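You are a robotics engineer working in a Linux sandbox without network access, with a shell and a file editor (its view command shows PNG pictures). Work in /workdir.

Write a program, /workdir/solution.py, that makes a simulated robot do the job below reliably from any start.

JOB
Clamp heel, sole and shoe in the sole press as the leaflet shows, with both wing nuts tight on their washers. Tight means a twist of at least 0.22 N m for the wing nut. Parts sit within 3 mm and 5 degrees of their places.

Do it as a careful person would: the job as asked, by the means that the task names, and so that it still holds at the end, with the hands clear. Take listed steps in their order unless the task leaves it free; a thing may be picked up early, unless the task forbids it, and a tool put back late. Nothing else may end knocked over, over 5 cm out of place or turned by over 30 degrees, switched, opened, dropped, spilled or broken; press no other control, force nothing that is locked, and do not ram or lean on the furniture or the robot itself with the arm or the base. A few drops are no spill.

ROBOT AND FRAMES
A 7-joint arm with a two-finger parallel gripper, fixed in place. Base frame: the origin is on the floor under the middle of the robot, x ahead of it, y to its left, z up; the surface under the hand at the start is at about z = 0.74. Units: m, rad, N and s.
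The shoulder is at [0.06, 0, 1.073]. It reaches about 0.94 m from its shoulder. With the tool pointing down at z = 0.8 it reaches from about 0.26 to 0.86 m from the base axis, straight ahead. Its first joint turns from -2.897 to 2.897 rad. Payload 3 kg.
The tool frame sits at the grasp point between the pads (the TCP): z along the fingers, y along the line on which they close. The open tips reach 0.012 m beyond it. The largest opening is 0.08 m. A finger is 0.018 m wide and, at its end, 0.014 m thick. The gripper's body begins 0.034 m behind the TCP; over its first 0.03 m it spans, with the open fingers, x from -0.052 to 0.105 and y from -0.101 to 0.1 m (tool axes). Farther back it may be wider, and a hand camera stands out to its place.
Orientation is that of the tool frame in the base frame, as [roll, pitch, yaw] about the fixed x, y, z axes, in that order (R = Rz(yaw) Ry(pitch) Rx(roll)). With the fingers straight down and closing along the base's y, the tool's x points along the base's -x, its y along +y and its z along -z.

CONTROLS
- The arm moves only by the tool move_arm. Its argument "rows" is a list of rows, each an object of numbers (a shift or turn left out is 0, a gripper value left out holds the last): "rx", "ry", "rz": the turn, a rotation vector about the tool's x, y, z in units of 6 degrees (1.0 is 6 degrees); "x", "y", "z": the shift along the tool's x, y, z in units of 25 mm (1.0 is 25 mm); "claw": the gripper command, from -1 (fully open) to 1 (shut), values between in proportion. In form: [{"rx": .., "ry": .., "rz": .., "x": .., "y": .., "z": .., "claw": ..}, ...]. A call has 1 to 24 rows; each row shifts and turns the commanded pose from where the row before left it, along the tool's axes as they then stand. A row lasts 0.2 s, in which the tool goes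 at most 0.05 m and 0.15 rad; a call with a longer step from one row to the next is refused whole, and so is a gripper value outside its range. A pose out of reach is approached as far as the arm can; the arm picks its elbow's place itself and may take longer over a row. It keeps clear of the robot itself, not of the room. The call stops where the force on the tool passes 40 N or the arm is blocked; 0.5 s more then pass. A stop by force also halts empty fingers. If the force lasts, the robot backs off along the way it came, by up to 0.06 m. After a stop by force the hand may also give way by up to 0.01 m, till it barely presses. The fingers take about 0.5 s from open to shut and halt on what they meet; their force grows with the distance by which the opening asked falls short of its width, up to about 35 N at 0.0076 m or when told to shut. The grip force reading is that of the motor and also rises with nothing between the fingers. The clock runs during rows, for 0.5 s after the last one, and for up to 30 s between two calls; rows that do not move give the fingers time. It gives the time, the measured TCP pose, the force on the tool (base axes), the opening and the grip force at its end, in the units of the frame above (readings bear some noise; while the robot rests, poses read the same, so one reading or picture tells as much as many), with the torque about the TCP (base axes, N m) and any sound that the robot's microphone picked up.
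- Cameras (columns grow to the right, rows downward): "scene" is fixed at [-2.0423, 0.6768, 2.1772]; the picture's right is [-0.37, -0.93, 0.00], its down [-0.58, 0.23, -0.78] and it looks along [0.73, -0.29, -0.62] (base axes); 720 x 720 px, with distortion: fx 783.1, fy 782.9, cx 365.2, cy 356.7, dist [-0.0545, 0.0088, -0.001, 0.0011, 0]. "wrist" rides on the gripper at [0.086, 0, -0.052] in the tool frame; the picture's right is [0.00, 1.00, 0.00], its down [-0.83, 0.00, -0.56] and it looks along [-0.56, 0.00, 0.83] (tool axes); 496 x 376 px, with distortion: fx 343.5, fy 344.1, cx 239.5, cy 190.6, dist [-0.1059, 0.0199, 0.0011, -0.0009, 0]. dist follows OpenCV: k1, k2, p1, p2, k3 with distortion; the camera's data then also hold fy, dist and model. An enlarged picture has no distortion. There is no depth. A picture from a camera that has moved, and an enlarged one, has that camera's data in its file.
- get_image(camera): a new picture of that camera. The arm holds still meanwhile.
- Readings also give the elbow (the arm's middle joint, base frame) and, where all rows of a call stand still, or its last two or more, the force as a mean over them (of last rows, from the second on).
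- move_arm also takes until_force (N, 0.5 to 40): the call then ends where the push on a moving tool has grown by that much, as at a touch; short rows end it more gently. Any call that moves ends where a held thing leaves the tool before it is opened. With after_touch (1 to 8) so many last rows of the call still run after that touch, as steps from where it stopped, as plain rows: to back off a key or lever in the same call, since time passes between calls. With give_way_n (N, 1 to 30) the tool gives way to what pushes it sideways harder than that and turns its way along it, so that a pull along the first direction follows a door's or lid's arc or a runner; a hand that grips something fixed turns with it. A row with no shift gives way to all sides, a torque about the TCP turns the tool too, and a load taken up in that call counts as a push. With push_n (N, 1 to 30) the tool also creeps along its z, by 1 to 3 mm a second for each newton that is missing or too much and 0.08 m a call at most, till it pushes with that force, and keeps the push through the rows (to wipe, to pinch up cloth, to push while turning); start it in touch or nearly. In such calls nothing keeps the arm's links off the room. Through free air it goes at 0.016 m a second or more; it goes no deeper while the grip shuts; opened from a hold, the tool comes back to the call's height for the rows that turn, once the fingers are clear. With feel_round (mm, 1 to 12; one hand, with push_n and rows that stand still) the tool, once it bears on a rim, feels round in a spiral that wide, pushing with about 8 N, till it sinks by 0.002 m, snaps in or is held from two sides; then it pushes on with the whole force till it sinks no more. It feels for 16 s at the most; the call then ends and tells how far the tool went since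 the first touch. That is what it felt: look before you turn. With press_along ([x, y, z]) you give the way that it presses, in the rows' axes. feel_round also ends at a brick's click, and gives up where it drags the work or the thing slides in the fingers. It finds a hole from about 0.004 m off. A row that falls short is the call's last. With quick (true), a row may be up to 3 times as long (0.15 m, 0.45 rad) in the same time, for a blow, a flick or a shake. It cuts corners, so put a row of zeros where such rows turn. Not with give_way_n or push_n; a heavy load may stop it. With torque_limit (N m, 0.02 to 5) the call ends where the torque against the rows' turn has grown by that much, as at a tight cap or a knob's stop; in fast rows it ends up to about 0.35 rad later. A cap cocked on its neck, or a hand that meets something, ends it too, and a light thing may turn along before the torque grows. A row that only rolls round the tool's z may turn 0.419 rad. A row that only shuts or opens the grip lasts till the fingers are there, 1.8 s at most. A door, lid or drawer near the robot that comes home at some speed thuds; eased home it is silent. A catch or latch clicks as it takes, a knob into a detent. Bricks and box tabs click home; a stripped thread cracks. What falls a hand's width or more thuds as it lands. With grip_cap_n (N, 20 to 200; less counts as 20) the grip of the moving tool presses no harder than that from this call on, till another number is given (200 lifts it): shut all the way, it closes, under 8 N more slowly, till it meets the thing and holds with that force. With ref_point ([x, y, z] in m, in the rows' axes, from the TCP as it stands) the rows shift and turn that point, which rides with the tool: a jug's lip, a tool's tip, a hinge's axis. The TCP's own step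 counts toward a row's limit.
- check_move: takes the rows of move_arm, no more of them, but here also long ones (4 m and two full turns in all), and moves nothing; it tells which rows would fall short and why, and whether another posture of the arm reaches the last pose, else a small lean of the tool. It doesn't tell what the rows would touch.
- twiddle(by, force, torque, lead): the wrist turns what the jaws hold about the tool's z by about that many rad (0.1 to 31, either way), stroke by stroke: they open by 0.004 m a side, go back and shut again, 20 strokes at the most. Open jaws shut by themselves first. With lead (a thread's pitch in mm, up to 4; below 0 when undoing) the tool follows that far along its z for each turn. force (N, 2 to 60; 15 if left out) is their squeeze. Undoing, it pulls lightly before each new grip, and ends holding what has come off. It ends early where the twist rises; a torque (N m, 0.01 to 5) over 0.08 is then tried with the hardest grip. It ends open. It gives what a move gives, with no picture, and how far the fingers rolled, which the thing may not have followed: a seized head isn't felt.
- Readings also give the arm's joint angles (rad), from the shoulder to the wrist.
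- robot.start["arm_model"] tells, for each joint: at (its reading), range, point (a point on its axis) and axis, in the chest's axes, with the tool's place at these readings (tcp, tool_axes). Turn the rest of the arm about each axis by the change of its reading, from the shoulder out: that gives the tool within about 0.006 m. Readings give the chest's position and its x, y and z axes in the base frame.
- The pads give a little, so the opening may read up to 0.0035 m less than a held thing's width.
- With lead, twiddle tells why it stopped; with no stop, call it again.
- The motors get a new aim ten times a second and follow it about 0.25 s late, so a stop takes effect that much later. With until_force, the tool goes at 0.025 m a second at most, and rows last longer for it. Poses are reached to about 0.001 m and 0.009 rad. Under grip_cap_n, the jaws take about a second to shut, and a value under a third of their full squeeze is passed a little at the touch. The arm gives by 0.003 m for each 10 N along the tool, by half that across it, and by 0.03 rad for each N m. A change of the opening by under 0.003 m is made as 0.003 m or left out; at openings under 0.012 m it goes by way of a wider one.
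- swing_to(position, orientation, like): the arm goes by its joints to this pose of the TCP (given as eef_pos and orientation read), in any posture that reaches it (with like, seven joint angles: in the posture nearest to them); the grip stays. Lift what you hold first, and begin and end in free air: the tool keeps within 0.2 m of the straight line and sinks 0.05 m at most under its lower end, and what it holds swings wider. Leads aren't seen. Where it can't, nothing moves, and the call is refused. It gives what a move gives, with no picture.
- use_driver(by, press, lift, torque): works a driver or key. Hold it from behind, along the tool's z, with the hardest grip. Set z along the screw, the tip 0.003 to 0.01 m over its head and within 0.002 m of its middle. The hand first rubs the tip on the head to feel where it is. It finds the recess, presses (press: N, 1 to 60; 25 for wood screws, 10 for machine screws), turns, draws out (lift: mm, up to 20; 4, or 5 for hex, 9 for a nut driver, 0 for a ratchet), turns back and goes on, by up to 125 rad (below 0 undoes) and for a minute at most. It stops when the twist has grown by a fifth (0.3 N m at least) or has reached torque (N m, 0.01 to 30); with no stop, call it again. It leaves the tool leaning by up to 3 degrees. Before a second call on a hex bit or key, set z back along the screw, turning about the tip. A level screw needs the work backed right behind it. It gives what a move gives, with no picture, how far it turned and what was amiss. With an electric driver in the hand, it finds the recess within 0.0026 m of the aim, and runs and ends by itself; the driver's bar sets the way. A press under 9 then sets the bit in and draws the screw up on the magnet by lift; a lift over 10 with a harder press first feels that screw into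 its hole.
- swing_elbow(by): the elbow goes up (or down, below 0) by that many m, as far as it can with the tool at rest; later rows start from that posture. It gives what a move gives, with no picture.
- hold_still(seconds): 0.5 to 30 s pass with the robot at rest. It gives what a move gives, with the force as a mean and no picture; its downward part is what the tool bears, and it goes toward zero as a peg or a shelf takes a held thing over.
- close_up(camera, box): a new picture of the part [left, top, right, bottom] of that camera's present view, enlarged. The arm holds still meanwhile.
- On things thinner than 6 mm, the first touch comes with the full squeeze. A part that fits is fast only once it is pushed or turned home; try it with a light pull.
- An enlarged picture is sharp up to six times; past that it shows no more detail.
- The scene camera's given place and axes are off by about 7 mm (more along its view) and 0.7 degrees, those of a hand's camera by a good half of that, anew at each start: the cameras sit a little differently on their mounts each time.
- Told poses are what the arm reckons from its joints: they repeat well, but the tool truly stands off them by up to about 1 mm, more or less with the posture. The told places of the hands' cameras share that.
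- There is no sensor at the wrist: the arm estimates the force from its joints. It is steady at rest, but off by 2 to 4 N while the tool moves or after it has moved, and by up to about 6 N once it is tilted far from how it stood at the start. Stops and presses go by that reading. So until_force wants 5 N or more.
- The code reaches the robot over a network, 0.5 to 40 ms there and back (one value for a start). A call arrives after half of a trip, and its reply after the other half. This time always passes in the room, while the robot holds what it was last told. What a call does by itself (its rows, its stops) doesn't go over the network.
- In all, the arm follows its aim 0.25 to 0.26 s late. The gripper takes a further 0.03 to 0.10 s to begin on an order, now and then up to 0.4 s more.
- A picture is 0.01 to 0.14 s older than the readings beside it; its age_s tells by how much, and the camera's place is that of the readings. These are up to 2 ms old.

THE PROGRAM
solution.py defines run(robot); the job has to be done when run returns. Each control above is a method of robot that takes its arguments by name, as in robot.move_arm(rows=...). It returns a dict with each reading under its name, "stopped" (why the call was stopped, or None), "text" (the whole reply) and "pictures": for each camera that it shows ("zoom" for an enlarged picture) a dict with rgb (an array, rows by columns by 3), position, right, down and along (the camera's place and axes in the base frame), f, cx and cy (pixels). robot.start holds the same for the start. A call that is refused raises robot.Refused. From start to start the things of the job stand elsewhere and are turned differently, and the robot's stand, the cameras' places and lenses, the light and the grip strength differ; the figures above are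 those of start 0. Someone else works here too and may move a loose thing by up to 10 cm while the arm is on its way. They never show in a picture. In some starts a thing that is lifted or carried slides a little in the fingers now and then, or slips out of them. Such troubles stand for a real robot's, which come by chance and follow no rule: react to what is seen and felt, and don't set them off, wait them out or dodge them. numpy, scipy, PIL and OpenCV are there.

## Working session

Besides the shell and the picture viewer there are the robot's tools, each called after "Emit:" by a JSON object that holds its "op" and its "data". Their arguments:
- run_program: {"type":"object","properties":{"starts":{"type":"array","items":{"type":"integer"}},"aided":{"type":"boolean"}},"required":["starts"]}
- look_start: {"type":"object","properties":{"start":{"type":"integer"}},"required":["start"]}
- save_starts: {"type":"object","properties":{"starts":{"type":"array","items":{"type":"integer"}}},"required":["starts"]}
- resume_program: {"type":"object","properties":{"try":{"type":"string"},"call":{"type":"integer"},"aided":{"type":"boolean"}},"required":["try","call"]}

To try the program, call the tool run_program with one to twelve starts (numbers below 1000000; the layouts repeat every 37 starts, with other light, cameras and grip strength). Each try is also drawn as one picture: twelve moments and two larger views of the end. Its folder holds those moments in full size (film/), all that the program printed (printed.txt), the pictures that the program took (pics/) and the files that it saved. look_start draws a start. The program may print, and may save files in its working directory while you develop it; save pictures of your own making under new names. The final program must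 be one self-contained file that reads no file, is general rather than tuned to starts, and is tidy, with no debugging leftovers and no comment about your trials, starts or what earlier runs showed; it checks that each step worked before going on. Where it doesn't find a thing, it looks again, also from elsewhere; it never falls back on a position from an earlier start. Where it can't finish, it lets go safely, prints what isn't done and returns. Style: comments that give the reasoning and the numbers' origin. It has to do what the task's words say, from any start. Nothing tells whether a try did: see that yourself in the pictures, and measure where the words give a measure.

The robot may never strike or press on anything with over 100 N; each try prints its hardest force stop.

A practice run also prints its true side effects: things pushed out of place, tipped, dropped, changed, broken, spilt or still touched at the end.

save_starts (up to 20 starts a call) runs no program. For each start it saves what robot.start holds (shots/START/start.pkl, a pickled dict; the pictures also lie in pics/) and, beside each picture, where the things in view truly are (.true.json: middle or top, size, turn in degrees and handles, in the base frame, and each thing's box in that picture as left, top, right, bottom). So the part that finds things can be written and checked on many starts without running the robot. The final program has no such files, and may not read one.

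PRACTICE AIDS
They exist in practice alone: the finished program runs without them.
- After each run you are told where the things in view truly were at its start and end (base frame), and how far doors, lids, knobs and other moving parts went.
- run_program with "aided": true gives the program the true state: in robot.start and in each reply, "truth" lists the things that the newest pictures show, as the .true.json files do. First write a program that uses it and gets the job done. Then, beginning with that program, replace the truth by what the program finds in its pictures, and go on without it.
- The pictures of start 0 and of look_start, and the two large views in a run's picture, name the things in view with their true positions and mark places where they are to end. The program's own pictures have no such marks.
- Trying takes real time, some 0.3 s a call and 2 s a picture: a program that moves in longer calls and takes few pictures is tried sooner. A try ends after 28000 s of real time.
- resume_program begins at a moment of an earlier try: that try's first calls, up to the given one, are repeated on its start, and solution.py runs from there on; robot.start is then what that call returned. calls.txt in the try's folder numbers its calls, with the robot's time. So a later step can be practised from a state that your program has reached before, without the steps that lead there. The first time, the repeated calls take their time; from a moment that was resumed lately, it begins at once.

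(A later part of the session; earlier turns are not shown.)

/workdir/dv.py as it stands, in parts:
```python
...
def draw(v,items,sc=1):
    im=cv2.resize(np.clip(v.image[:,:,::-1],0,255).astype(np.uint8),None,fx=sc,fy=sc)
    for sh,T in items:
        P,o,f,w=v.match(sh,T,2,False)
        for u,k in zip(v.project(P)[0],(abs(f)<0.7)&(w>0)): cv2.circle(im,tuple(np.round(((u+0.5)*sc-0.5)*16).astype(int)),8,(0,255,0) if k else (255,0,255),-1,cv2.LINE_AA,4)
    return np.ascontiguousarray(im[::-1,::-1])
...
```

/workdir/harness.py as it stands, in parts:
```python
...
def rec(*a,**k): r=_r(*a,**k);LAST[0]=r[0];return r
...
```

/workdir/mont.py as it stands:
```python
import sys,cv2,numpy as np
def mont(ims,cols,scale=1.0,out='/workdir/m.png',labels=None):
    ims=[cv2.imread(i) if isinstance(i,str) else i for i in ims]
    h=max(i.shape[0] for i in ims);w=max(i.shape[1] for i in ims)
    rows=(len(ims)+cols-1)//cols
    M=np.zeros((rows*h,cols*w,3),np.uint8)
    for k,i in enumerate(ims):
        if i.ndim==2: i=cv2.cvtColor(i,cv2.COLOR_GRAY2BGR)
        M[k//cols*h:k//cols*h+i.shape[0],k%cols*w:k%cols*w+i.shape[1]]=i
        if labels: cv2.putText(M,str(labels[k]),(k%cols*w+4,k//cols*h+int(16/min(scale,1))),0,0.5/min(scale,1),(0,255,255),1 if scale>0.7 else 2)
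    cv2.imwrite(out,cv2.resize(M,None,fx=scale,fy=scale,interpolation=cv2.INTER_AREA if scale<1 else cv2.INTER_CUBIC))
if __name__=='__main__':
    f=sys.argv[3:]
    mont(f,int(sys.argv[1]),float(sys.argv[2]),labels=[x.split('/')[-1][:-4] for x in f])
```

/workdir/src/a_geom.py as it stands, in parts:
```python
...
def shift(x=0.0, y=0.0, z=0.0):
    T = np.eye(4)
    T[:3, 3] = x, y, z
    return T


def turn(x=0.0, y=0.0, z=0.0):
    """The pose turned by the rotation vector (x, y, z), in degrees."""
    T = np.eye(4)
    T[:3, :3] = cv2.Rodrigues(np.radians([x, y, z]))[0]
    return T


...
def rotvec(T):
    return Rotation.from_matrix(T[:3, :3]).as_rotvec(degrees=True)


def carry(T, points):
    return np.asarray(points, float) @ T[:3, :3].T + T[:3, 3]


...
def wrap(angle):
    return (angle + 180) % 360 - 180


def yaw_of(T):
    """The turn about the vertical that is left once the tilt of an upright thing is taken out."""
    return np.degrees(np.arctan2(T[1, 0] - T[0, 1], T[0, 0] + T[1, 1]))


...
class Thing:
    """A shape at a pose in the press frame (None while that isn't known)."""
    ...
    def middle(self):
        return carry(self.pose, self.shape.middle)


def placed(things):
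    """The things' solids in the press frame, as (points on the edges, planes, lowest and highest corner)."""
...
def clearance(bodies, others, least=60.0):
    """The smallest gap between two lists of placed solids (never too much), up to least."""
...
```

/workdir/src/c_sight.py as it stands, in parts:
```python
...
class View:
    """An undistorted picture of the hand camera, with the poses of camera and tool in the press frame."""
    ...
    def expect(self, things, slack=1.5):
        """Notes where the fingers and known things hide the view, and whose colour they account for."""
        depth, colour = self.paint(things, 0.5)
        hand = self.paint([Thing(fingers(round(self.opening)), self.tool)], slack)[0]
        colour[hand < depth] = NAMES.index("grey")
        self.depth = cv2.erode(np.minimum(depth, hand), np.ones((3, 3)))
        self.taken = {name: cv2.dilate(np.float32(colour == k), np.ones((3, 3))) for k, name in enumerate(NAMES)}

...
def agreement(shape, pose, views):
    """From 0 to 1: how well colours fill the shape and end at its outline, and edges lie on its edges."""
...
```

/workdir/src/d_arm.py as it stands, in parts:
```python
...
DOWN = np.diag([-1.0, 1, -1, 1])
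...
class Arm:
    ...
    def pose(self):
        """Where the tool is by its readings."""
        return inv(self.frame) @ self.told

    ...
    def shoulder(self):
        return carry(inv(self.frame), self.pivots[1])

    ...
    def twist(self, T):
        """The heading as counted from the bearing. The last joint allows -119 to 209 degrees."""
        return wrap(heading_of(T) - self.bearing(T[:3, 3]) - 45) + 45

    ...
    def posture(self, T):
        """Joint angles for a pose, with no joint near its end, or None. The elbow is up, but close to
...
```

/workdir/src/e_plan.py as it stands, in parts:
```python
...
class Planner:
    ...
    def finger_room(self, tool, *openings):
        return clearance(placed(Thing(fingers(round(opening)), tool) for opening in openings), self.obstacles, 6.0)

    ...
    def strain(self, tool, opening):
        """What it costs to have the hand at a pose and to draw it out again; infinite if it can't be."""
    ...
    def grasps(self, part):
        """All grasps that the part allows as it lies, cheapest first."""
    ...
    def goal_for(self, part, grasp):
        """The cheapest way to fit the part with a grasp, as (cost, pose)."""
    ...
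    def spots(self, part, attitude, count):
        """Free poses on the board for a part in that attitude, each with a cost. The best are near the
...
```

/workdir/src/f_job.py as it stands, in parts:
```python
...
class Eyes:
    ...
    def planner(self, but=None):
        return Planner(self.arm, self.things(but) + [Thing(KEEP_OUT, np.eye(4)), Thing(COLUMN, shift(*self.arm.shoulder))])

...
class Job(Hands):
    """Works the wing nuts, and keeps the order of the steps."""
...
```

```bash
cd /workdir; cut -c1-210 runs/017_start2/log.txt
```

```text
#15 23s v6 cal True (461.1 376.5 749.3 y-44.9 t0.0) [ 3.   1.5 -2.2]
#18 31s v7 leaflet (16.3 262.0 0.6 y-10.3 t0.0) [(array([ 19. , 262.6, 123.7]), -10)]
#26 44s v11 survey [[260, 10], [-366, -60], [-251, -60], [0, -169], [345, -50], [-270, -27], [252, -92], [286, 82]]
#26 44s v11 LOCATE heel
#32 62s v14 inspect heel True 0.79 (259.9 9.1 8.4 y89.8 t0.0) truth-[-0.2  0.1 -0.7] y90 t0
#32 62s v14 pick w64 c7 tw116 ln0 
#45 84s v15   picked [ 0.6  0.4 -0. ] [260.3   9.1  60.9] h-179.8 F[-0.7 -1.6 -2.8] M-0.09 o63.5 q3 0.3
#45 84s v15 put (333.0 -150.0 0.0 y0.0 t0.0) ln0
#47 88s v16   load [-0.1  0.2  0.1] [ 0.   0.  -0.1] truth-[ 0.   0.6 -1.1] y-0 t0
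#52 94s v16   down (332.9 -149.7 0.1 y0.1 t0.1) [ 333.2 -149.8   15.8] h90.1 F[-2.  -0.6  4.9] M-0.02 o63.5 q3 -0.0
#54 98s v16 LOCATE heel
#60 108s v19 inspect heel True 0.81 (333.3 -148.8 0.3 y-0.6 t0.0) truth-[ 0.6  0.2 -0.6] y-1 t0
#60 108s v19 pick w58 c4 tw131 ln0 
#73 130s v20   picked [ 0.9 -0.3 -0.1] [ 339.7 -148.7   52.5] h179.9 F[-2.2 -1.2 -1.6] M-0.09 o56.6 q3 0.2
#73 130s v20 put (-87.0 0.0 14.0 y0.0 t0.0) ln0
#75 135s v21   load [-1.5  0.   0. ] [-0.  -0.   0.1] truth-[-0.4 -0.2 -2.1] y-1 t5
#75 135s v21   refit (-0.1 -0.0 -0.1 y-0.0 t0.0)
#80 143s v21   down (-86.4 0.9 18.9 y0.2 t0.2) [-79.9   1.6  33.7] h-179.8 F[-0.1 -1.   1. ] M-0.07 o56.6 q3 0.3
#82 147s v21 LOCATE heel
#88 156s v24   refit (0.4 -0.1 -0.1 y-0.0 t0.0)
#88 156s v24 inspect heel True 0.82 (-86.8 0.9 15.5 y-0.2 t0.0) truth-[-0.1  0.4 -1.6] y-0 t0
#88 156s v24 LOCATE sole
#94 168s v27 inspect sole True 0.93 (-365.7 -59.6 8.1 y90.2 t0.0) truth-[ 0.1 -0.6 -0.3] y90 t0
#94 168s v27 pick w53 c14 tw144 ln10 
#106 186s v28   picked [-0.3 -0.5 -0. ] [-369.9  -80.    52. ] h-89.7 F[-0.9 -0.5 -2.1] M-0.05 o53.6 q3 0.6
#106 186s v28 put (0.0 0.0 30.0 y0.0 t0.0) ln10
#109 193s v29   load [3.4 0.4 1.3] [0.  0.1 2.6] truth-[ 0.3  0.5 -0.2] y-3 t0
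#109 193s v29   refit (0.0 0.2 -0.0 y-0.0 t0.0)
#114 201s v29   down (-0.4 0.6 29.8 y0.2 t0.4) [-20.    4.5  37.6] h-177.2 F[-1.1 -1.5 -0.2] M0.09 o52.1 q3 0.4
#116 204s v29 LOCATE sole
#122 214s v32   refit (-0.2 -0.0 -0.0 y-0.0 t0.0)
#122 214s v32 inspect sole True 0.90 (-0.1 0.8 30.9 y0.4 t0.0) truth-[ 0.3  0.  -1. ] y-0 t0
#122 214s v32 LOCATE shoe
#129 227s v35 inspect shoe True 0.83 (-250.5 -60.0 0.2 y90.1 t0.0) truth-[0.1 0.7 0.2] y90 t0
#129 227s v35 pick w46 c6 tw-27 ln0 
#141 246s v36   picked [-0.  -0.2 -0. ] [-253.1  -95.4   74.2] h90.3 F[-1.1 -0.5 -3.1] M-0.03 o44.5 q3 0.0
#141 246s v36 put (-259.0 -90.0 0.0 y90.0 t0.0) ln0
#143 250s v37   load [0. 0. 0.] [ 0.  0. -0.] truth-[-0.4  0.1  0.2] y90 t0
#148 257s v37   down (-258.2 -89.5 0.4 y90.0 t0.2) [-261.3 -124.6   38.2] h90.0 F[-2.8 -2.   1.3] M0.03 o44.5 q3 0.0
#150 260s v37 LOCATE shoe
#156 269s v40 inspect shoe True 0.84 (-258.6 -88.8 0.2 y89.6 t0.0) truth-[-0.3 -0.1  0.2] y89 t0
#156 269s v40 pick w46 c18 tw-30 ln10 
#168 288s v41   picked [-0.3 -0.5 -0. ] [-262.3 -118.6   75.5] h89.6 F[-2.5 -0.5 -3.8] M-0.11 o44.1 q3 0.1
#168 288s v41 put (0.0 0.0 36.0 y0.0 t0.0) ln10
#171 295s v42   load [0. 0. 0.] [0. 0. 0.] truth-[1.6 1.1 0.8] y-1 t0
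#171 295s v42   refit (-0.4 -0.2 -0.1 y0.0 t0.0)
#176 302s v42   down (-0.3 -0.1 36.7 y-0.2 t0.1) [-33.5   2.9  76.1] h-0.2 F[-1.3 -0.5 -2.5] M0.06 o44.1 q3 -0.1
#178 305s v42 LOCATE shoe
#184 315s v45   refit (0.4 0.2 0.1 y-0.0 t0.0)
#184 315s v45 inspect shoe True 0.87 (-0.1 0.1 36.4 y-1.0 t0.0) truth-[ 0.8 -0.3 -0.1] y-1 t0
#184 315s v45 LOCATE bar
#190 326s v48 inspect bar True 0.91 (0.2 -169.9 55.8 y-0.0 t0.0) truth-[-0.1 -0.2 -0.5] y-0 t0
#190 326s v48 pick w32 c4 tw93 ln0 
#202 346s v49   picked [-0.  -0.2 -0. ] [   5.6 -169.9  105.5] h180.0 F[-1.8 -0.5 -3.2] M-0.05 o31.9 q3 -0.2
#202 346s v49 put (0.0 0.0 114.8 y0.0 t0.0) ln0
#204 350s v50   load [-0.   0.   0.1] [-0. -0.  0.] truth-[0.2 0.3 0.4] y-0 t0
#204 350s v50   refit (0.0 0.0 0.0 y-0.0 t0.0)
#209 358s v50   down (0.3 -1.2 114.4 y-0.1 t0.2) [  5.3  -1.2 126.5] h179.9 F[-0.6 -0.1 -0.1] M0.06 o31.9 q3 -0.2
#211 361s v50 LOCATE bar
#217 371s v53   refit (0.2 -0.3 -0.0 y0.0 t0.0)
#217 371s v53 inspect bar True 0.92 (0.2 -0.8 113.8 y-0.0 t0.0) truth-[-0.2 -0.7  0.5] y-0 t0
#217 371s v53 LOCATE washer at the toe
#223 384s v56 inspect washer at the toe True 0.80 (344.8 -49.8 8.1 y130.6 t0.0) truth-[ 0.2 -0.  -0.4] y-0 t0
#223 384s v56 pick w26 c5 tw37 ln0 
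#235 402s v57   picked [-0.2 -0.2 -0. ] [345.4 -50.7  55.1] h90.5 F[-2.4 -0.6  0.5] M-0.10 o24.7 q3 -0.2
#235 402s v57 put (150.0 0.0 132.8 y83.0 t0.0) ln0
#239 408s v59   load [ 0.4  0.  -0. ] [ 0. -0.  0.] truth-[-0.  -0.3 -0.5] y-48 t1
#239 408s v59   refit (-0.6 0.2 0.0 y-0.0 t0.0)
#244 416s v59   down (150.6 0.5 134.9 y82.9 t0.1) [151.    0.7 144.4] h42.9 F[ 0.1 -0.2  2.5] M0.03 o24.7 q3 -0.3
#246 420s v59 LOCATE washer at the toe
#252 429s v62   refit (0.3 0.1 -0.0 y-0.0 t0.0)
#252 429s v62 inspect washer at the toe True 0.84 (149.5 0.1 132.9 y0.8 t0.0) truth-[-0.   0.1 -0.2] y-48 t0
#252 429s v62 LOCATE washer at the heel
#258 441s v65 inspect washer at the heel False 0.00 None truly [([345.0, 9.0, 9.0], 0, 0), ([150.0, 0.0, 134.0], -48, 0)]
#266 454s v69 survey [[-87, 2], [0, 1], [-1, 0], [0, -1], [150, 0], [346, 10], [253, -93], [286, 82]]
#272 469s v72 inspect washer at the heel True 0.83 (345.1 10.1 8.1 y100.1 t0.0) truth-[ 0.3 -0.8 -0.5] y-0 t0
#272 469s v72 pick w26 c5 tw23 ln0 
#284 488s v73   picked [-0.2 -0.1  0. ] [345.2  10.   54.4] h80.2 F[-0.3  0.9 -0.3] M-0.12 o24.3 q3 -0.3
#284 488s v73 put (-150.0 0.0 132.8 y93.5 t0.0) ln0
#288 496s v75   load [ 0.6  0.1 -0.1] [ 0. -0.  0.] truth-[-0.1  0.   0.2] y-6 t1
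#288 496s v75   refit (-0.4 -0.1 -0.1 y0.0 t0.0)
#293 504s v75   down (-150.0 -0.5 135.4 y93.7 t0.1) [-149.7    0.1  144.7] h73.7 F[-1.9 -2.6  1.8] M0.00 o24.3 q3 -0.2
#295 507s v75 LOCATE washer at the heel
#301 516s v78   refit (0.2 0.1 -0.0 y-0.0 t0.0)
#301 516s v78 inspect washer at the heel True 0.86 (-150.0 -0.5 132.6 y156.7 t0.0) truth-[0.5 0.2 0.1] y-6 t0
#301 516s v78 LOCATE wing nut at the toe
#307 529s v81 inspect wing nut at the toe True 0.81 (252.3 -93.1 0.0 y3.6 t0.0) truth-[-0.2 -0.8 -0.5] y-177 t0
#307 529s v81 pick w17 c6 tw-56 ln0 
   #319 STOP stopped in row 1: the held thing left the tool; the commanded pose is now the measured one
Trying again: the wing nut at the toe did not come up.
#321 552s v82 LOCATE wing nut at the toe
#329 565s v86 survey [[-87, 2], [0, 1], [-1, 0], [0, -1], [150, 0], [-150, -1], [252, -92], [285, 82]]
#335 581s v89 inspect wing nut at the toe True 0.82 (251.9 -92.5 -0.1 y1.2 t0.0) truth-[ 0.2 -0.  -0.4] y-179 t0
#335 581s v89 pick w17 c6 tw-58 ln0 
#347 603s v90   picked [ 0.1 -0.  -0. ] [251.4 -92.8  51.8] h1.3 F[-0.9 -0.1 -1.1] M-0.14 o16.0 q3 -0.4
#347 603s v90 put (150.0 0.0 142.8 y-127.0 t0.0) ln0
#352 613s v92   load [-0.  0. -0.] [-0.  0. -0.] truth-[ 0.2 -0.3 -0.2] y53 t0
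#352 613s v92   refit (0.2 0.0 0.1 y0.0 t0.0)
#357 619s v92   down (150.0 -0.2 142.6 y-127.0 t0.0) [150.   -0.2 157. ] h-127.0 F[-1.6  0.5 -0.6] M-0.06 o16.0 q3 -0.0
#359 628s v92   started (149.7 -0.4 141.6 y-7.0 t0.0) [149.7  -0.4 156. ] h-7.1 F[-4.   1.   5.6] M-0.02 o16.0 q3 -0.5
#361 632s v92 LOCATE wing nut at the toe
#367 642s v95   refit (-0.1 0.3 -0.0 y-0.0 t0.0)
#367 642s v95 inspect wing nut at the toe True 0.77 (150.3 -0.5 141.8 y-8.8 t0.0) truth-[-0.  -0.3 -0.3] y171 t0
#367 642s v95 LOCATE wing nut at the heel
#373 653s v98 inspect wing nut at the heel True 0.82 (285.3 81.7 -0.2 y-134.1 t0.0) truth-[ 0.2  0.1 -0.3] y46 t0
#373 653s v98 pick w17 c9 tw-18 ln0 
#385 673s v99   picked [-0.2  0.2 -0. ] [284.6  82.1  51.8] h45.9 F[-1.3 -0.1 -1.6] M-0.08 o16.0 q3 -0.5
#385 673s v99 put (-150.0 0.0 142.8 y83.5 t0.0) ln0
#390 684s v101   load [-0.   0.1 -0. ] [-0.  -0.   0.1] truth-[0.6 0.4 0.1] y-97 t1
#390 684s v101   refit (-0.1 -0.3 -0.0 y-0.0 t0.0)
#395 690s v101   down (-149.8 -0.6 142.1 y83.3 t0.1) [-149.9   -0.6  157.2] h-96.6 F[-2.1 -0.8  0.5] M0.05 o16.0 q3 -0.1
#397 697s v101   started (-149.7 -0.6 141.4 y-156.9 t0.3) [-149.7   -0.7  156.5] h23.2 F[-2.1 -1.8  4.5] M-0.11 o16.0 q3 -0.5
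#399 701s v101 LOCATE wing nut at the heel
#405 710s v104   refit (0.0 -0.3 0.0 y0.0 t0.0)
#405 710s v104 inspect wing nut at the heel True 0.80 (-149.9 -0.2 141.0 y-157.0 t0.0) truth-[0.4 0.1 0.5] y23 t0
#405 710s v104 CLAMP
#413 722s v105   reach (150.2 0.0 141.7 y171.6 t0.0) dyaw 0 truth-[ 0.1 -0.3 -0.2] y171 t0
#452 791s v105   leave [150.3   0.3 149.9] h-6.5 F[ 0.  -0.4  0.1] M0.02 o16.0 q3 -0.8
#454 793s v105 screw  toe [1440   15] False
#462 810s v108 gap 1.52 z 136.46 expected 136.74 truth-[ 0.3 -0.6  0. ] y170 t0
#470 820s v109   reach (150.2 0.5 136.5 y-9.9 t0.0) dyaw 0 truth-[ 0.1 -0.7  0. ] y170 t0
#483 843s v109   leave [151.   -0.3 150.6] h152.0 F[-4.8 -3.3  1.7] M-0.15 o16.0 q3 0.1
#485 845s v109 screw  toe [379.  10.] False
#493 856s v110   reach (-149.9 -0.2 141.0 y22.9 t0.0) dyaw -0 truth-[0.4 0.1 0.5] y23 t0
   #515 STOP stopped in row 8: the torque grew by the amount asked; the commanded pose is now the measured one
#515 908s v110   leave [-149.8   -0.8  150.7] h93.7 F[-0.8  0.1 -0.3] M-0.15 o16.0 q3 0.1
#517 910s v110 screw heel [1260   15] True
#523 923s v113 gap 3.10 z 137.90 expected 137.48 truth-[ 0.3  0.3 -0.4] y92 t0
#531 932s v114   reach (-149.9 -0.5 137.9 y92.4 t0.0) dyaw 0 truth-[ 0.5  0.4 -0.4] y92 t0
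#541 954s v114   leave [-150.    -0.8  149.9] h92.4 F[ 0.7  0.9 -1. ] M-0.08 o16.0 q3 -0.6
#543 957s v114 screw heel [540  15] False
#550 973s v117 gap 1.19 z 135.94 expected 136.00 truth-[ 0.2  0.5 -0.4] y-88 t0
#558 982s v118   reach (-149.8 -0.5 135.9 y-87.9 t0.0) dyaw 0 truth-[ 0.3  0.4 -0.4] y-88 t0
#567 998s v118   leave [-149.7   -0.6  149.7] h168.8 F[-1.4 -6.5  1.2] M-0.11 o16.0 q3 -0.0
#569 1001s v118 screw heel [283.7  10. ] False
#577 1011s v119   reach (150.2 0.0 135.1 y150.9 t0.0) dyaw 0 truth-[ 0.2 -0.3  0.3] y151 t0
#579 1020s v119   leave [150.3  -0.6 150.6] h60.9 F[-1.2  0.9  0.4] M-0.12 o16.0 q3 -0.5
#581 1022s v119 screw  toe [90.   3.8] False
#589 1033s v120   reach (-149.6 -0.6 134.9 y-12.2 t0.0) dyaw -0 truth-[ 0.1  0.5 -0.4] y-12 t0
#591 1040s v120   leave [-149.8   -1.1  150.1] h78.1 F[-5.8  0.1  3.3] M-0.14 o16.0 q3 -0.3
#593 1042s v120 screw heel [90.   3.8] False
#602 1055s v121   reach (150.1 0.1 134.8 y-118.7 t0.0) dyaw 0 truth-[ 0.2 -0.3 -0.3] y61 t0
   #604 STOP stopped in row 7: the torque grew by the amount asked; the commanded pose is now the measured one
#604 1058s v121   leave [149.8  -0.4 150. ] h-139.8 F[-2.1  0.9  0.2] M-0.20 o16.0 q3 -0.3
#606 1060s v121 screw  toe [90.   3.8] True
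#614 1070s v122   reach (-149.8 -0.5 134.6 y-101.3 t0.0) dyaw 1 truth-[ 0.3  0.4 -0.1] y-102 t0
   #616 STOP stopped in row 3: the torque grew by the amount asked; the commanded pose is now the measured one
#616 1073s v122   leave [-150.1   -1.   150.6] h-109.4 F[-1.2 -0.7  1. ] M-0.18 o16.0 q3 -0.1
#618 1075s v122 screw heel [90.   3.8] True
#626 1085s v123   reach (150.1 -0.0 134.8 y39.6 t0.0) dyaw -0 truth-[ 0.2 -0.2 -0.3] y40 t0
#658 1113s v123   leave [150.    0.1 150.7] h140.1 F[-1.2 -0.6  1.5] M-0.05 o54.0 q3 -0.5
#660 1115s v123 tighten  toe True [0.02, -0.03, 0.0, -0.09, -0.13, -0.12, -0.27, -0.18, -0.12, 0.07, 0.03, 0.08, 0.06, 0.04, 0.03, 0.09, 0.19, 0.17, 0.29, 0.26, 0.18, 0.24, 0.25, 0.17, 0.48, 0.41, 0.34, 0.39, 0
#668 1126s v124   reach (-150.1 -0.6 134.5 y-109.5 t0.0) dyaw 0 truth-[ 0.6  0.5 -0. ] y-110 t0
#689 1144s v124   leave [-149.7   -0.6  150.9] h-154.9 F[-1.   1.5  0.1] M-0.08 o53.6 q3 -0.3
#691 1146s v124 tighten heel True [-0.04, 0.0, -0.08, -0.11, -0.19, -0.29, -0.13, 0.09, 0.31, 0.32, 0.25, 0.22, 0.37, 0.41, 0.41, 0.43, 0.49, 0.45, 0.51]
#699 1156s v125   reach (150.2 0.1 134.7 y174.9 t0.0) dyaw -45 truth-[ 0.1 -0.3 -0.2] y-5 t0
#715 1171s v125   leave [150.2   0.  150.8] h138.7 F[-1.6  0.2  0.6] M-0.08 o54.0 q3 -0.6
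#717 1172s v125 tighten  toe True [0.1, -0.06, -0.07, -0.12, -0.16, -0.2, -0.08, 0.1, 0.31, 0.22, 0.29, 0.43, 0.41, 0.55]
#719 1177s v125 NOT DONE the hand was stopped on its way
```

```bash
cd /workdir && head -8 runs/017_start28/log.txt | cut -c1-220; head -8 runs/017_start4/log.txt | cut -c1-220
```

```text
#14 23s v6 cal True (567.6 411.1 749.2 y-45.0 t0.0) [-0.7 -2.6 -2.5]
#17 31s v7 leaflet (54.3 281.4 -8.1 y12.7 t0.0) [(array([ 54. , 278.9, 123.8]), 13)]
#25 44s v11 survey [[259, 10], [-366, -60], [-252, -60], [-1, -168], [-270, -68], [-267, -26], [379, -151], [252, -112]]
#25 44s v11 LOCATE heel
#31 61s v14 inspect heel True 0.83 (260.1 9.2 8.3 y89.8 t0.0) truth-[-0.9  0.4 -0.6] y90 t0
Trying again: the heel can't be taken as it lies.
#31 61s v14 LOCATE heel
#37 72s v17 inspect heel True 0.83 (260.0 9.2 8.4 y89.8 t0.0) truth-[-0.8  0.4 -0.7] y90 t0
#15 24s v6 cal False (0.0 0.0 749.0 y0.0 t0.0) [0. 0. 0.]
#29 52s v12 cal True (495.6 341.5 746.6 y-44.8 t0.0) [-5.9 -3.5  5.6]
#32 60s v13 leaflet (0.3 243.2 -9.8 y-0.1 t0.0) [(array([  1.4, 240.3, 126.4]), 0)]
#40 73s v17 survey [[255, 64], [-365, -59], [-251, -60], [61, -222], [-50, -217], [-21, -177], [335, -208], [432, 0]]
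#40 73s v17 LOCATE bar
#46 92s v20 inspect bar True 0.82 (34.6 -201.3 16.1 y55.2 t90.0) truth-[0.1 0.7 2.3] y55 t90
Trying again: the bar can't be taken as it lies.
#46 92s v20 LOCATE bar
```

```bash
cd /workdir && sed -n '312,322p;712,722p' runs/017_start2/calls.txt | cut -c1-260; echo; cut -c1-200 runs/017_start17/log.txt | grep -v "refit\|LOCATE" | sed -n '1,200p' | cut -c1-170
```

```text
312 539.9 s move_arm
313 540.9 s move_arm
314 541.8 s move_arm
315 542.7 s move_arm
316 544.8 s move_arm
317 547.1 s move_arm
318 548.3 s move_arm
319 548.7 s move_arm
320 550.2 s move_arm
321 551.8 s move_arm
322 555.9 s move_arm
712 1168.2 s move_arm
713 1168.9 s move_arm
714 1169.7 s move_arm
715 1170.6 s move_arm
716 1171.3 s move_arm
717 1172.4 s move_arm
718 1173.2 s move_arm
719 1177.3 s move_arm
720 1178.5 s move_arm

#14 23s v6 cal True (496.5 412.4 748.3 y-44.9 t0.0) [-1.9 -2.5  6.5]
#17 32s v7 leaflet (-48.3 259.1 0.9 y-8.6 t0.0) [(array([-44.7, 259.7, 124.7]), -9)]
#25 45s v11 survey [[231, 28], [-366, -59], [-232, -119], [0, -170], [-278, -129], [345, -50], [233, -89], [413, -196]]
#31 63s v14 inspect heel True 0.83 (232.5 27.2 7.6 y147.8 t9.4) truth-[ 0.3 -0.2  0.3] y148 t10
#31 63s v14 pick w58 c6 tw80 ln5 
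#43 84s v15   picked [-0.2 -0.  -0.1] [225.2  26.8  57.8] h148.3 F[-2.1 -0.5 -1.6] M-0.16 o56.8 q3 -0.1
#43 84s v15 put (296.0 -150.0 0.0 y0.0 t0.0) ln10
#46 91s v16   load [ 0.5 -0.   0.1] [ 0. -0. -0.] truth-[ 0.9 -0.7  0.1] y-0 t1
#51 97s v16   down (296.0 -149.8 0.2 y0.0 t0.1) [ 300.8 -149.2   15.1] h0.0 F[-0.8 -0.3  0.8] M-0.03 o56.8 q3 -0.6
#60 112s v19 inspect heel True 0.85 (296.6 -150.0 0.6 y0.4 t0.0) truth-[-0.  -0.5  0.1] y-0 t0
#60 112s v19 pick w58 c4 tw126 ln0 
#72 131s v20   picked [-0.1  0.5 -0.1] [ 301.7 -148.8   51.6] h-179.7 F[-2.4 -0.9 -1.1] M-0.09 o56.8 q3 0.2
#72 131s v20 put (-87.0 0.0 14.0 y0.0 t0.0) ln0
#74 136s v21   load [-1.1 -0.  -0. ] [-0.   0.   0.1] truth-[ 0.2 -0.4 -1.7] y-0 t5
#79 144s v21   down (-87.0 0.4 19.0 y-0.1 t0.2) [-81.    1.   32.7] h180.0 F[-2.1 -2.1  0.7] M0.01 o56.8 q3 0.3
#87 158s v24 inspect heel True 0.85 (-87.8 0.1 15.4 y-0.4 t0.0) truth-[ 0.8 -0.5 -0.5] y-0 t0
#93 170s v27 inspect sole True 0.92 (-365.8 -59.7 8.1 y90.1 t0.0) truth-[0.8 0.5 0.7] y90 t0
#93 170s v27 pick w53 c5 tw146 ln0 
#105 190s v28   picked [ 0.  -0.5 -0.1] [-369.9  -75.1   52.7] h-89.9 F[-1.1 -0.4 -2. ] M-0.14 o53.5 q3 0.7
#105 190s v28 put (0.0 0.0 30.0 y0.0 t0.0) ln0
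#108 199s v29   load [ 0.3 -0.1  0.2] [ 0. -0. -0.] truth-[ 0.9 -0.2  0.7] y-0 t0
#113 206s v29   down (-0.5 0.1 30.4 y-0.3 t0.3) [-15.8   4.7  39. ] h179.6 F[-0.1 -0.9  2.3] M0.01 o53.1 q3 0.4
#121 220s v32 inspect sole True 0.90 (-0.7 0.4 31.2 y-0.3 t0.0) truth-[ 1.4 -0.5 -0.4] y-0 t0
#127 232s v35 inspect shoe True 0.83 (-231.6 -121.0 0.5 y-85.9 t0.0) truth-[ 1.9 -0.7  0.8] y-86 t0
Trying again: the shoe can't be taken as it lies.
#134 243s v38 inspect shoe True 0.81 (-231.4 -121.3 0.5 y-85.9 t0.0) truth-[ 1.7 -0.4  0.8] y-86 t0
Trying again: the shoe can't be taken as it lies.
#140 253s v41 inspect shoe True 0.79 (-231.4 -121.0 0.5 y-85.9 t0.0) truth-[ 1.7 -0.7  0.8] y-86 t0
#140 253s v41 pick w46 c21 tw-18 ln10 
   #152 STOP stopped in row 3: the held thing left the tool; the commanded pose is now the measured one
Trying again: the shoe did not come up.
#163 295s v46 survey [[-88, 1], [-1, 0], [-231, -112], [0, -170], [-227, -217], [346, -50], [234, -89], [413, -196]]
#169 313s v49 inspect shoe True 0.79 (-230.6 -113.2 0.5 y-87.0 t0.0) truth-[ 1.6 -0.7  0.8] y-87 t0
#169 313s v49 pick w46 c5 tw-19 ln0 
#181 331s v50   picked [ 0.3  1.2 -0. ] [-229.3  -77.4   75.1] h93.3 F[ 0.2 -1.3 -5.7] M-0.03 o44.6 q3 0.4
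#181 331s v50 put (0.0 0.0 36.0 y0.0 t0.0) ln0
#183 336s v51   load [0. 0. 0.] [0. 0. 0.] truth-[2.4 0.9 0.2] y-0 t0
#188 344s v51   down (0.2 -0.1 36.7 y-0.3 t0.2) [-34.9   3.   73.7] h179.7 F[-1.8 -0.3 -3.5] M0.02 o44.6 q3 0.5
#196 357s v54 inspect shoe True 0.87 (1.3 0.2 36.8 y-0.5 t0.0) truth-[ 1.1 -0.   0.5] y-1 t0
#202 369s v57 inspect bar True 0.88 (0.0 -169.9 56.1 y-0.0 t0.0) truth-[ 0.2 -1.3  0.2] y-0 t0
#202 369s v57 pick w32 c4 tw93 ln0 
#214 388s v58   picked [ 0.  -0.3 -0. ] [   4.5 -171.   104.6] h-179.8 F[-1.7 -1.  -3.3] M0.05 o31.7 q3 0.0
#214 388s v58 put (0.0 0.0 114.8 y0.0 t0.0) ln0
#216 391s v59   load [-0.  -0.   0.2] [ 0. -0. -0.] truth-[ 0.8 -0.7  0.6] y-0 t0
#221 399s v59   down (-0.2 1.0 114.8 y0.1 t0.3) [  4.8   1.  127.1] h-179.9 F[-2.3 -1.3 -1. ] M-0.15 o31.7 q3 0.0
#229 412s v62 inspect bar True 0.89 (0.2 1.2 114.2 y-0.0 t0.0) truth-[ 1.  -0.4  1.2] y-0 t0
#235 425s v65 inspect washer at the toe False 0.40 (-179.5 -248.3 75.9 y-105.4 t16.5) truth-[525.3 196.7 -67.2] y-0 t0
#241 435s v68 inspect washer at the toe False 0.34 None truly [([345.0, 9.0, 10.0], 0, 0), ([346.0, -51.0, 10.0], 0, 0)]
#249 448s v72 survey [[-88, 1], [-1, 0], [1, 0], [0, 1], [345, -49], [350, 4], [412, -195], [233, -89]]
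#255 462s v75 inspect washer at the toe True 0.84 (345.4 -50.7 8.5 y-107.2 t0.0) truth-[ 0.1 -0.6  0.2] y-0 t0
#255 462s v75 pick w26 c5 tw36 ln0 
#267 483s v76   picked [-0.4  0.1 -0. ] [345.5 -50.3  54.9] h92.6 F[-1.7 -2.7 -2. ] M-0.03 o24.8 q3 -0.3
#267 483s v76 put (150.0 0.0 132.8 y-155.6 t0.0) ln0
#271 488s v78   load [ 0.5 -0.   0.2] [ 0.  0. -0.] truth-[ 0.5 -0.   0.4] y-78 t0
#276 496s v78   down (150.3 -0.2 136.4 y-155.3 t0.4) [150.7   0.2 145.9] h44.7 F[-1.9 -0.4  0.4] M-0.05 o24.1 q3 -0.5
#284 509s v81 inspect washer at the toe True 0.87 (150.6 0.1 133.5 y125.1 t0.0) truth-[ 0.4 -0.8  0.2] y-77 t0
#291 522s v84 inspect washer at the heel True 0.82 (345.3 9.6 8.5 y123.7 t0.0) truth-[-0.5 -0.6  0.2] y-0 t0
#291 522s v84 pick w26 c5 tw24 ln0 
#303 542s v85   picked [-0.2 -0.2 -0. ] [345.9   8.9  54.3] h84.0 F[-2.2 -0.2 -4.1] M-0.05 o24.8 q3 0.2
#303 542s v85 put (-150.0 0.0 132.8 y112.4 t0.0) ln0
#308 551s v87   load [0.3 0.1 0. ] [ 0. -0.  0.] truth-[0.2 0.2 0.5] y-11 t2
#313 558s v87   down (-150.3 -0.1 136.5 y112.5 t0.1) [-150.1    0.1  145.4] h72.5 F[-2.5 -2.1 -0.1] M0.06 o24.8 q3 0.3
#321 571s v90 inspect washer at the heel True 0.86 (-149.9 0.7 132.9 y97.1 t0.0) truth-[ 0.8 -0.6  0.9] y-11 t0
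#327 585s v93 inspect wing nut at the toe True 0.77 (412.4 -196.6 0.3 y140.5 t0.0) truth-[ 0.2 -0.8  0.2] y-40 t0
#327 585s v93 pick w17 c5 tw97 ln0 
#339 608s v94   picked [-0.3 -0.1 -0. ] [ 412.2 -196.8   52.2] h140.6 F[-2.1 -1.2 -3.1] M-0.05 o16.2 q3 0.2
#339 608s v94 put (150.0 0.0 142.8 y-125.7 t0.0) ln0
#343 614s v96   load [-0. -0.  0.] [ 0. -0.  0.] truth-[ 0.  -0.6  0.9] y54 t1
#348 620s v96   down (150.1 -0.2 142.9 y-125.7 t0.1) [150.2  -0.2 157.3] h-125.7 F[-2.5 -0.4 -0.9] M0.03 o15.8 q3 0.6
#350 627s v96   started (150.1 -0.2 141.8 y-5.2 t0.4) [150.   -0.2 156.2] h-5.2 F[-2.4 -0.8  5.7] M0.03 o16.2 q3 -0.1
#358 641s v99 inspect wing nut at the toe True 0.75 (150.3 -0.5 142.1 y174.7 t0.0) truth-[ 0.2 -1.1  0.4] y175 t0
#364 653s v102 inspect wing nut at the heel True 0.82 (233.3 -89.4 0.1 y-87.5 t0.0) truth-[-0.3 -0.8  0.4] y-88 t0
#364 653s v102 pick w17 c6 tw29 ln0 
#376 674s v103   picked [-0.2  0.1 -0. ] [232.8 -89.9  52. ] h92.2 F[-3.5  0.  -1.4] M-0.04 o16.2 q3 0.1
#376 674s v103 put (-150.0 0.0 142.8 y82.4 t0.0) ln0
#381 682s v105   load [ 0.  -0.1  0.1] [-0. -0. -0.] truth-[ 0.5 -0.2  1.5] y83 t0
#386 689s v105   down (-149.7 -0.3 142.4 y82.6 t0.6) [-149.8   -0.4  157.7] h-97.4 F[-1.1 -0.7  0.3] M0.09 o16.2 q3 0.7
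#388 696s v105   started (-149.5 0.2 141.8 y-157.5 t1.0) [-149.3    0.1  157.1] h22.5 F[-2.7 -2.5  3.8] M-0.03 o16.2 q3 0.0
#396 711s v108 inspect wing nut at the heel True 0.78 (-149.9 -0.3 142.0 y-157.3 t0.0) truth-[ 0.  -0.4  0.5] y-157 t0
#396 711s v108 CLAMP
#404 723s v109   reach (150.2 -0.8 142.1 y174.5 t0.0) dyaw -0 truth-[ 0.5 -1.1  0.4] y175 t0
#447 804s v109   leave [149.9  -0.7 151.4] h-3.8 F[-0.6  0.2 -3.4] M0.08 o15.8 q3 -0.3
#449 807s v109 screw  toe [1620   15] False
#455 819s v112 gap 0.90 z 136.34 expected 136.46 truth-[ 0.1 -1.3  0.2] y-5 t0
#463 830s v113   reach (150.3 -0.6 136.3 y-5.8 t0.0) dyaw -1 truth-[ 0.4 -1.3  0.2] y-5 t0
#469 841s v113   leave [150.7  -1.2 149.7] h153.5 F[-1.6 -3.5  0.2] M0.05 o15.8 q3 -0.4
#471 843s v113 screw  toe [200.9  10. ] False
#479 853s v114   reach (-149.8 -0.2 141.9 y22.8 t0.0) dyaw 0 truth-[-0.1 -0.5  0.6] y-157 t0
#522 930s v114   leave [-150.9   -0.7  151.3] h23.5 F[-6.4 -0.4 -0.5] M-0.05 o15.8 q3 -0.4
#524 932s v114 screw heel [1620   15] False
#530 944s v117 gap 0.88 z 136.21 expected 136.29 truth-[0.6 0.2 0.3] y19 t0
#538 955s v118   reach (-149.8 -0.4 136.2 y-161.3 t0.0) dyaw -0 truth-[0.6 0.4 0.3] y19 t0
#544 968s v118   leave [-149.7   -0.5  150.7] h-178.3 F[-2.6  0.2 -0.4] M0.03 o15.8 q3 -0.5
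#546 970s v118 screw heel [196.8  10. ] False
#555 982s v119   reach (150.3 -0.5 135.6 y-26.1 t0.0) dyaw 1 truth-[0.3 0.1 0.9] y154 t0
#557 991s v119   leave [150.   -1.1 150. ] h64.1 F[-1.9  0.8 -0.8] M0.12 o15.8 q3 -0.2
#559 993s v119 screw  toe [90.   3.8] False
#567 1004s v120   reach (-149.9 -0.4 135.5 y-178.6 t0.0) dyaw -0 truth-[ 0.1 -0.3  1.1] y-178 t0
   #569 STOP stopped in row 24: the torque grew by the amount asked; the commanded pose is now the measured one
#569 1014s v120   leave [-149.9   -0.3  150.9] h96.2 F[-3.1 -1.1 -1.6] M0.05 o15.8 q3 -0.1
#571 1016s v120 screw heel [90.   3.8] True
#579 1028s v121   reach (150.3 -0.7 135.3 y-116.4 t0.0) dyaw -1 truth-[ 0.4 -1.1  0.3] y64 t0
   #581 STOP stopped in row 20: the torque grew by the amount asked; the commanded pose is now the measured one
#581 1034s v121   leave [149.4  -0.8 150.3] h174.2 F[-2.4 -0.8  0.9] M0.00 o15.2 q3 -0.1
#583 1036s v121 screw  toe [90.   3.8] True
#591 1047s v122   reach (-150.1 -0.6 135.1 y96.8 t0.0) dyaw 0 truth-[ 0.2 -0.1  0.4] y97 t0
   #593 STOP stopped in row 9: the torque grew by the amount asked; the commanded pose is now the measured one
#593 1050s v122   leave [-150.1   -0.9  150.4] h-108.9 F[-3.1 -0.3 -0.5] M0.00 o15.2 q3 0.2
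#595 1052s v122 screw heel [90.   3.8] True
#603 1063s v123   reach (150.3 -0.6 135.0 y-163.0 t0.0) dyaw 23 truth-[ 0.4 -1.2  0.6] y17 t0
#633 1088s v123   leave [150.5  -0.7 151.2] h135.4 F[-1.7 -0.5 -2. ] M-0.08 o53.8 q3 -0.2
#635 1090s v123 tighten  toe True [0.14, 0.13, -0.01, 0.06, 0.03, -0.05, 0.16, 0.22, 0.24, 0.23, 0.37, 0.34, 0.39, 0.39, 0.43, 0.35, 0.41, 0.32, 0.2, 0.26, 0.23, 0.42, 0.
#643 1102s v124   reach (-150.1 -0.4 135.0 y94.1 t0.0) dyaw 23 truth-[ 0.2 -0.3  0.5] y94 t0
#668 1123s v124   leave [-149.6   -0.4  150.5] h-135.2 F[-2.1  0.4 -1.7] M0.05 o53.8 q3 0.1
#670 1125s v124 tighten heel True [0.13, 0.13, 0.04, 0.05, 0.03, -0.17, 0.11, 0.21, 0.23, 0.38, 0.29, 0.38, 0.42, 0.36, 0.38, 0.36, 0.49, 0.37, 0.37, 0.4, 0.4, 0.47, 0.52
#672 1129s v124 NOT DONE the hand was stopped on its way
```

```bash
cd /workdir && cat t6.py; cat t5.py; cat > rp.py <<'E'
"""offline replay helpers"""
import sys,pickle,time
sys.path.insert(0,'/workdir');sys.path.insert(0,'/workdir/src')
from harness import *
from dv import classes,draw
from mont import mont
def load(run): return pickle.load(open('/workdir/runs/%s/rec.pkl'%run,'rb'))
class R0:
    class Refused(Exception): pass
def job(D,v):
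    """the job as it stood when view v was taken"""
    r=R0();r.start=D['start'];J=Job(r);l=D['L'][v]
    J.arm.frame=l['W'];J.arm.told=l['told'].copy();J.arm.aim=l['told'].copy();J.arm.opening=l['opening'];J.mount=D['mount'];J.gain=D['gain']
    n=len(l['poses'])-8
    J.fixtures=[Thing(a,b) for a,b in zip((PRESS,BOARD,LEAFLET),l['poses'][:n])]
    for p,T in zip(J.parts,l['poses'][n:]): p.pose=T
    return J
def view(D,v,W=None): l=D['L'][v];return View(l['pic'],inv(l['W'] if W is None else W)@l['told'],D['mount'],l['opening'],D['gain'])
def raw(D,v): return np.ascontiguousarray(D['L'][v]['pic']['rgb'][::-1,::-1,::-1])
def true(D,v,name,W=None):
    l=D['L'][v];W=l['W'] if W is None else W
    return [(carry(inv(W),np.multiply(t['centre'],1000)),wrap(t['yaw']-yaw_of(W)),t['tilt']) for t in l['truth'] if name in t['name']]
E
cat > d1.py <<'E'
from rp import *
D=load('017_start28');J=job(D,15);p=J.parts[0];P=J.planner(but=p);A=J.arm
print(A.shoulder, norm(p.middle[:2]-A.shoulder[:2]))
for g in p.grips:
  for side in (0,180):
    T=p.pose@g.frame@turn(z=side)@DOWN@shift(z=-g.ahead)
    print(g.width,side,'twist',round(A.twist(T)),[None if A.posture(X) is None else A.posture(X)[3].round(2) for X in (T,T@shift(z=-55),shift(z=90)@T@shift(z=-55))],P.finger_room(T,g.width+10,g.width),clearance(placed([Thing(HAND,T)]),P.obstacles),P.strain(T,70))
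G=P.grasps(p);print(len(G),[(round(g.cost),g.width,g.exact,round(A.twist(p.pose@g.pose)),round(A.twist(p.goal@g.pose)),P.goal_for(p,g)[0]) for g in G if g.exact])
print(len(P.spots(p,np.eye(4),60)))
E
export OMP_NUM_THREADS=1 OPENBLAS_NUM_THREADS=1; python d1.py
```

```text
from t5 import *
def why(J,pl,tool,opening):
    hover=tool@shift(z=-HOVER);A=J.arm;q=A.posture(tool)
    return 'hand%.1f out%s reach%s wrist%s'%(clearance(placed([Thing(HAND,tool)]),pl.obstacles),[round(pl.room(T,opening)) for T in [tool@shift(z=-18),hover,shift(z=90)@hover]],[int(A.reaches(T)) for T in (tool,hover,shift(z=50)@tool,shift(z=90)@hover)],
      q is not None and round(clearance(placed([Thing(WRIST,shift(*carry(inv(A.frame),A.chain(q)[1][5])))]),pl.obstacles)))
for s,k,gi,pitches in ((1,3,0,(0,20,-20)),(26,3,1,(0,180,160,-160,20,-20)),(1,6,0,(0,20,-20,40,-40)),(7,6,1,(90,-90,70,-70,110,-110)),(7,7,0,(0,)),(16,6,0,(0,)),(13,6,0,(0,)),(4,6,0,(0,)),(24,0,0,(0,))):
    D=next(surveys([s]));J=scene(D)
    for p in J.parts[:k if s!=26 else 0]: p.pose=p.goal
    p=J.parts[k];pl=J.planner(p);print(s,p.name,six(p.pose),J.arm.shoulder);grip=p.grips[gi]
    for side in(0,180):
        for pitch in pitches:
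            line=p.pose@grip.frame@turn(z=side)@turn(y=pitch)@DOWN
            if line[2,2]>-0.6: continue
            T=line@shift(z=-grip.ahead)
            print('  ',side,pitch,desc(J,T),'f%.1f'%pl.finger_room(T,grip.width+10,grip.width),why(J,pl,T,grip.width+10))
from dv import *
from f_job import *
import os
cal=pickle.load(open('cals2.pkl','rb'));I=np.eye(4)
class R: pass
def scene(D):
    W,m,g=cal[D['s']];r=R();r.start=D['start'];J=Hands(r);J.arm.frame=W;J.fixtures=[Thing(PRESS,I),Thing(BOARD,I)]
    f='/tmp/scene%d.pkl'%D['s']
    if not os.path.exists(f):
        top=mk(D,'top',W,m,g);lv=top+mk(D,'search',W,m,g)[1:]
        for v in lv: v.expect(J.things())
        a,L=best_of(LEAFLET,[fit(LEAFLET,shift(x,250,-9),lv,STANDING,70) for x in (-100,0,100)],lv);print('leaflet',a,six(L))
        for p,n,tag,k in zip(J.parts,'block sole shoe bar washer washer nut nut'.split(),'block top shoe bar top top nut nut'.split(),(0,0,0,0,0,1,0,1)):
            vs=mk(D,tag,W,m,g);vs=vs[2*k:2*k+2] if n=='nut' else vs
            for v in vs: v.expect(J.things())
            c=truth(D,n)[k][0];h=p.shape.size/2+15
            p.pose=shift(*c[:2],8) if n=='washer' else recognise(p.shape,p.rests,vs,c-h,c+h)[1]
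            if tilt_of(p.pose)<4 or n=='sole': p.pose=upright(p.pose)
            if n in('sole','shoe'): p.pose[2,3]=8*(n=='sole')
        pickle.dump((L,[p.pose for p in J.parts]),open(f,'wb'))
    L,P=pickle.load(open(f,'rb'));J.fixtures.append(Thing(LEAFLET,L))
    for p,T in zip(J.parts,P): p.pose=T
    return J
def desc(J,T): return '(%.0f,%.0f,%.0f tw%.0f ln%.0f)'%(*T[:3,3],J.arm.twist(T),norm(lean_of(T)))
if __name__=='__main__':
  for D in surveys([int(a) for a in sys.argv[1:]]):
    J=scene(D);print('START',D['s'])
    for p,up in [(J.parts[3],1)]+[(p,0) for p in J.parts]:
        for k in range(3):
            if up and tilt_of(p.pose)<30: break
            t=time.time();pl=J.planner(p);G=pl.grasps(p);plan=pl.plan(p);d=plan.rest is None
            if not plan.grasp: print('  NOPLAN',p.name,len(G),six(p.pose));break
            g,T=plan[1:3];t1=time.time()-t;a=p.pose@g.pose;b=T@g.pose
            path=pl.route(shift(z=37)@a,shift(z=p.drop_in+8)@b,g.width,Thing(p.shape,inv(g.pose)));Q=[J.arm.posture(x) for x in path]
            bad='UNREACH' if any(q is None for q in Q) else 'JUMP' if abs(np.diff(Q,axis=0)).max()>0.6 else ''
            if not d or bad or g.cost>12 or len(sys.argv)==2 or norm(lean_of(a))>3: print('  ',p.name[:6],'t%.0f'%tilt_of(p.pose),'direct' if d else 'detour t%.0f'%tilt_of(T),len(G),'c%.0f o%.0f %s'%(plan.cost,g.opening,'tips'*int(g.by_tips)),desc(J,a),desc(J,b),'top%.0f'%max(x[2,3] for x in path),bad,'%.1f/%.1fs'%(t1,time.time()-t))
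            p.pose=T if d else plan.rest
            if d: break
        if not up: p.pose=p.goal
[ -67.79 -649.61  323.75] 735.5919002318167
57.5 0 twist 26 [np.float64(1.3), np.float64(1.33), np.float64(1.33)] 6.0 3.4028022007136087 5.877508835455013
57.5 180 twist 206 [None, None, None] 6.0 3.4028022007136087 inf
64 0 twist 116 [np.float64(1.33), np.float64(1.36), np.float64(1.35)] 6.0 34.82166385205837 1.6666666666666683
64 180 twist -64 [np.float64(1.33), np.float64(1.37), np.float64(1.36)] 6.0 -3.9862218505467126 inf
26 [(8, 57.5, True, 26, -91, np.float64(inf)), (9, 57.5, True, 26, -91, np.float64(inf)), (10, 57.5, True, 26, -91, np.float64(inf)), (12, 57.5, True, 26, -91, np.float64(inf))]
12
```

```bash
cd /workdir && cat > d2.py <<'E'
from rp import *
D=load('017_start4');W=D['L'][13]['W']
print([ (l['tag'],six(l['W'])) for l in D['L'][:14]])
cal=pickle.load(open('cals2.pkl','rb'));print(six(cal[4][0]),(inv(CAMERA)@cal[4][1])[:3,3],rotvec(inv(CAMERA)@cal[4][1]),rotvec(inv(CAMERA)@D['mount']))
ims=[]
for v in range(12):
    V=view(D,v,W);V.expect([],8);ims.append(draw(V,[(PRESS,np.eye(4))]));print(v,round(agreement(PRESS,np.eye(4),[V]),2),end=';')
mont(ims,4,0.8)
E
export OMP_NUM_THREADS=1 OPENBLAS_NUM_THREADS=1; python d2.py
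```

```text
[('', '(0.0 0.0 749.0 y0.0 t0.0)'), ('cal', '(658.6 356.7 749.4 y-135.0 t0.0)'), ('cal', '(658.6 356.7 749.4 y-135.0 t0.0)'), ('cal', '(658.6 356.7 749.4 y-135.0 t0.0)'), ('cal', '(658.6 356.7 749.4 y-135.0 t0.0)'), ('cal', '(658.6 356.7 749.4 y-135.0 t0.0)'), ('cal', '(0.0 0.0 749.0 y0.0 t0.0)'), ('cal', '(497.9 349.7 751.7 y-44.9 t0.0)'), ('cal', '(497.9 349.7 751.7 y-44.9 t0.0)'), ('cal', '(497.9 349.7 751.7 y-44.9 t0.0)'), ('cal', '(497.9 349.7 751.7 y-44.9 t0.0)'), ('cal', '(497.9 349.7 751.7 y-44.9 t0.0)'), ('leaflet', '(495.6 341.5 746.6 y-44.8 t0.0)'), ('survey', '(495.6 341.5 746.6 y-44.8 t0.0)')]
(495.4 341.2 747.8 y-44.8 t0.0) [-5.88 -3.5   4.21] [-0.   -0.2  -0.02] [-0.   -0.14 -0.04]
0 0.69;1 0.88;2 0.0;3 0.81;4 0.84;5 0.89;6 0.79;7 0.87;8 0.88;9 0.86;10 0.89;11 0.91;
```

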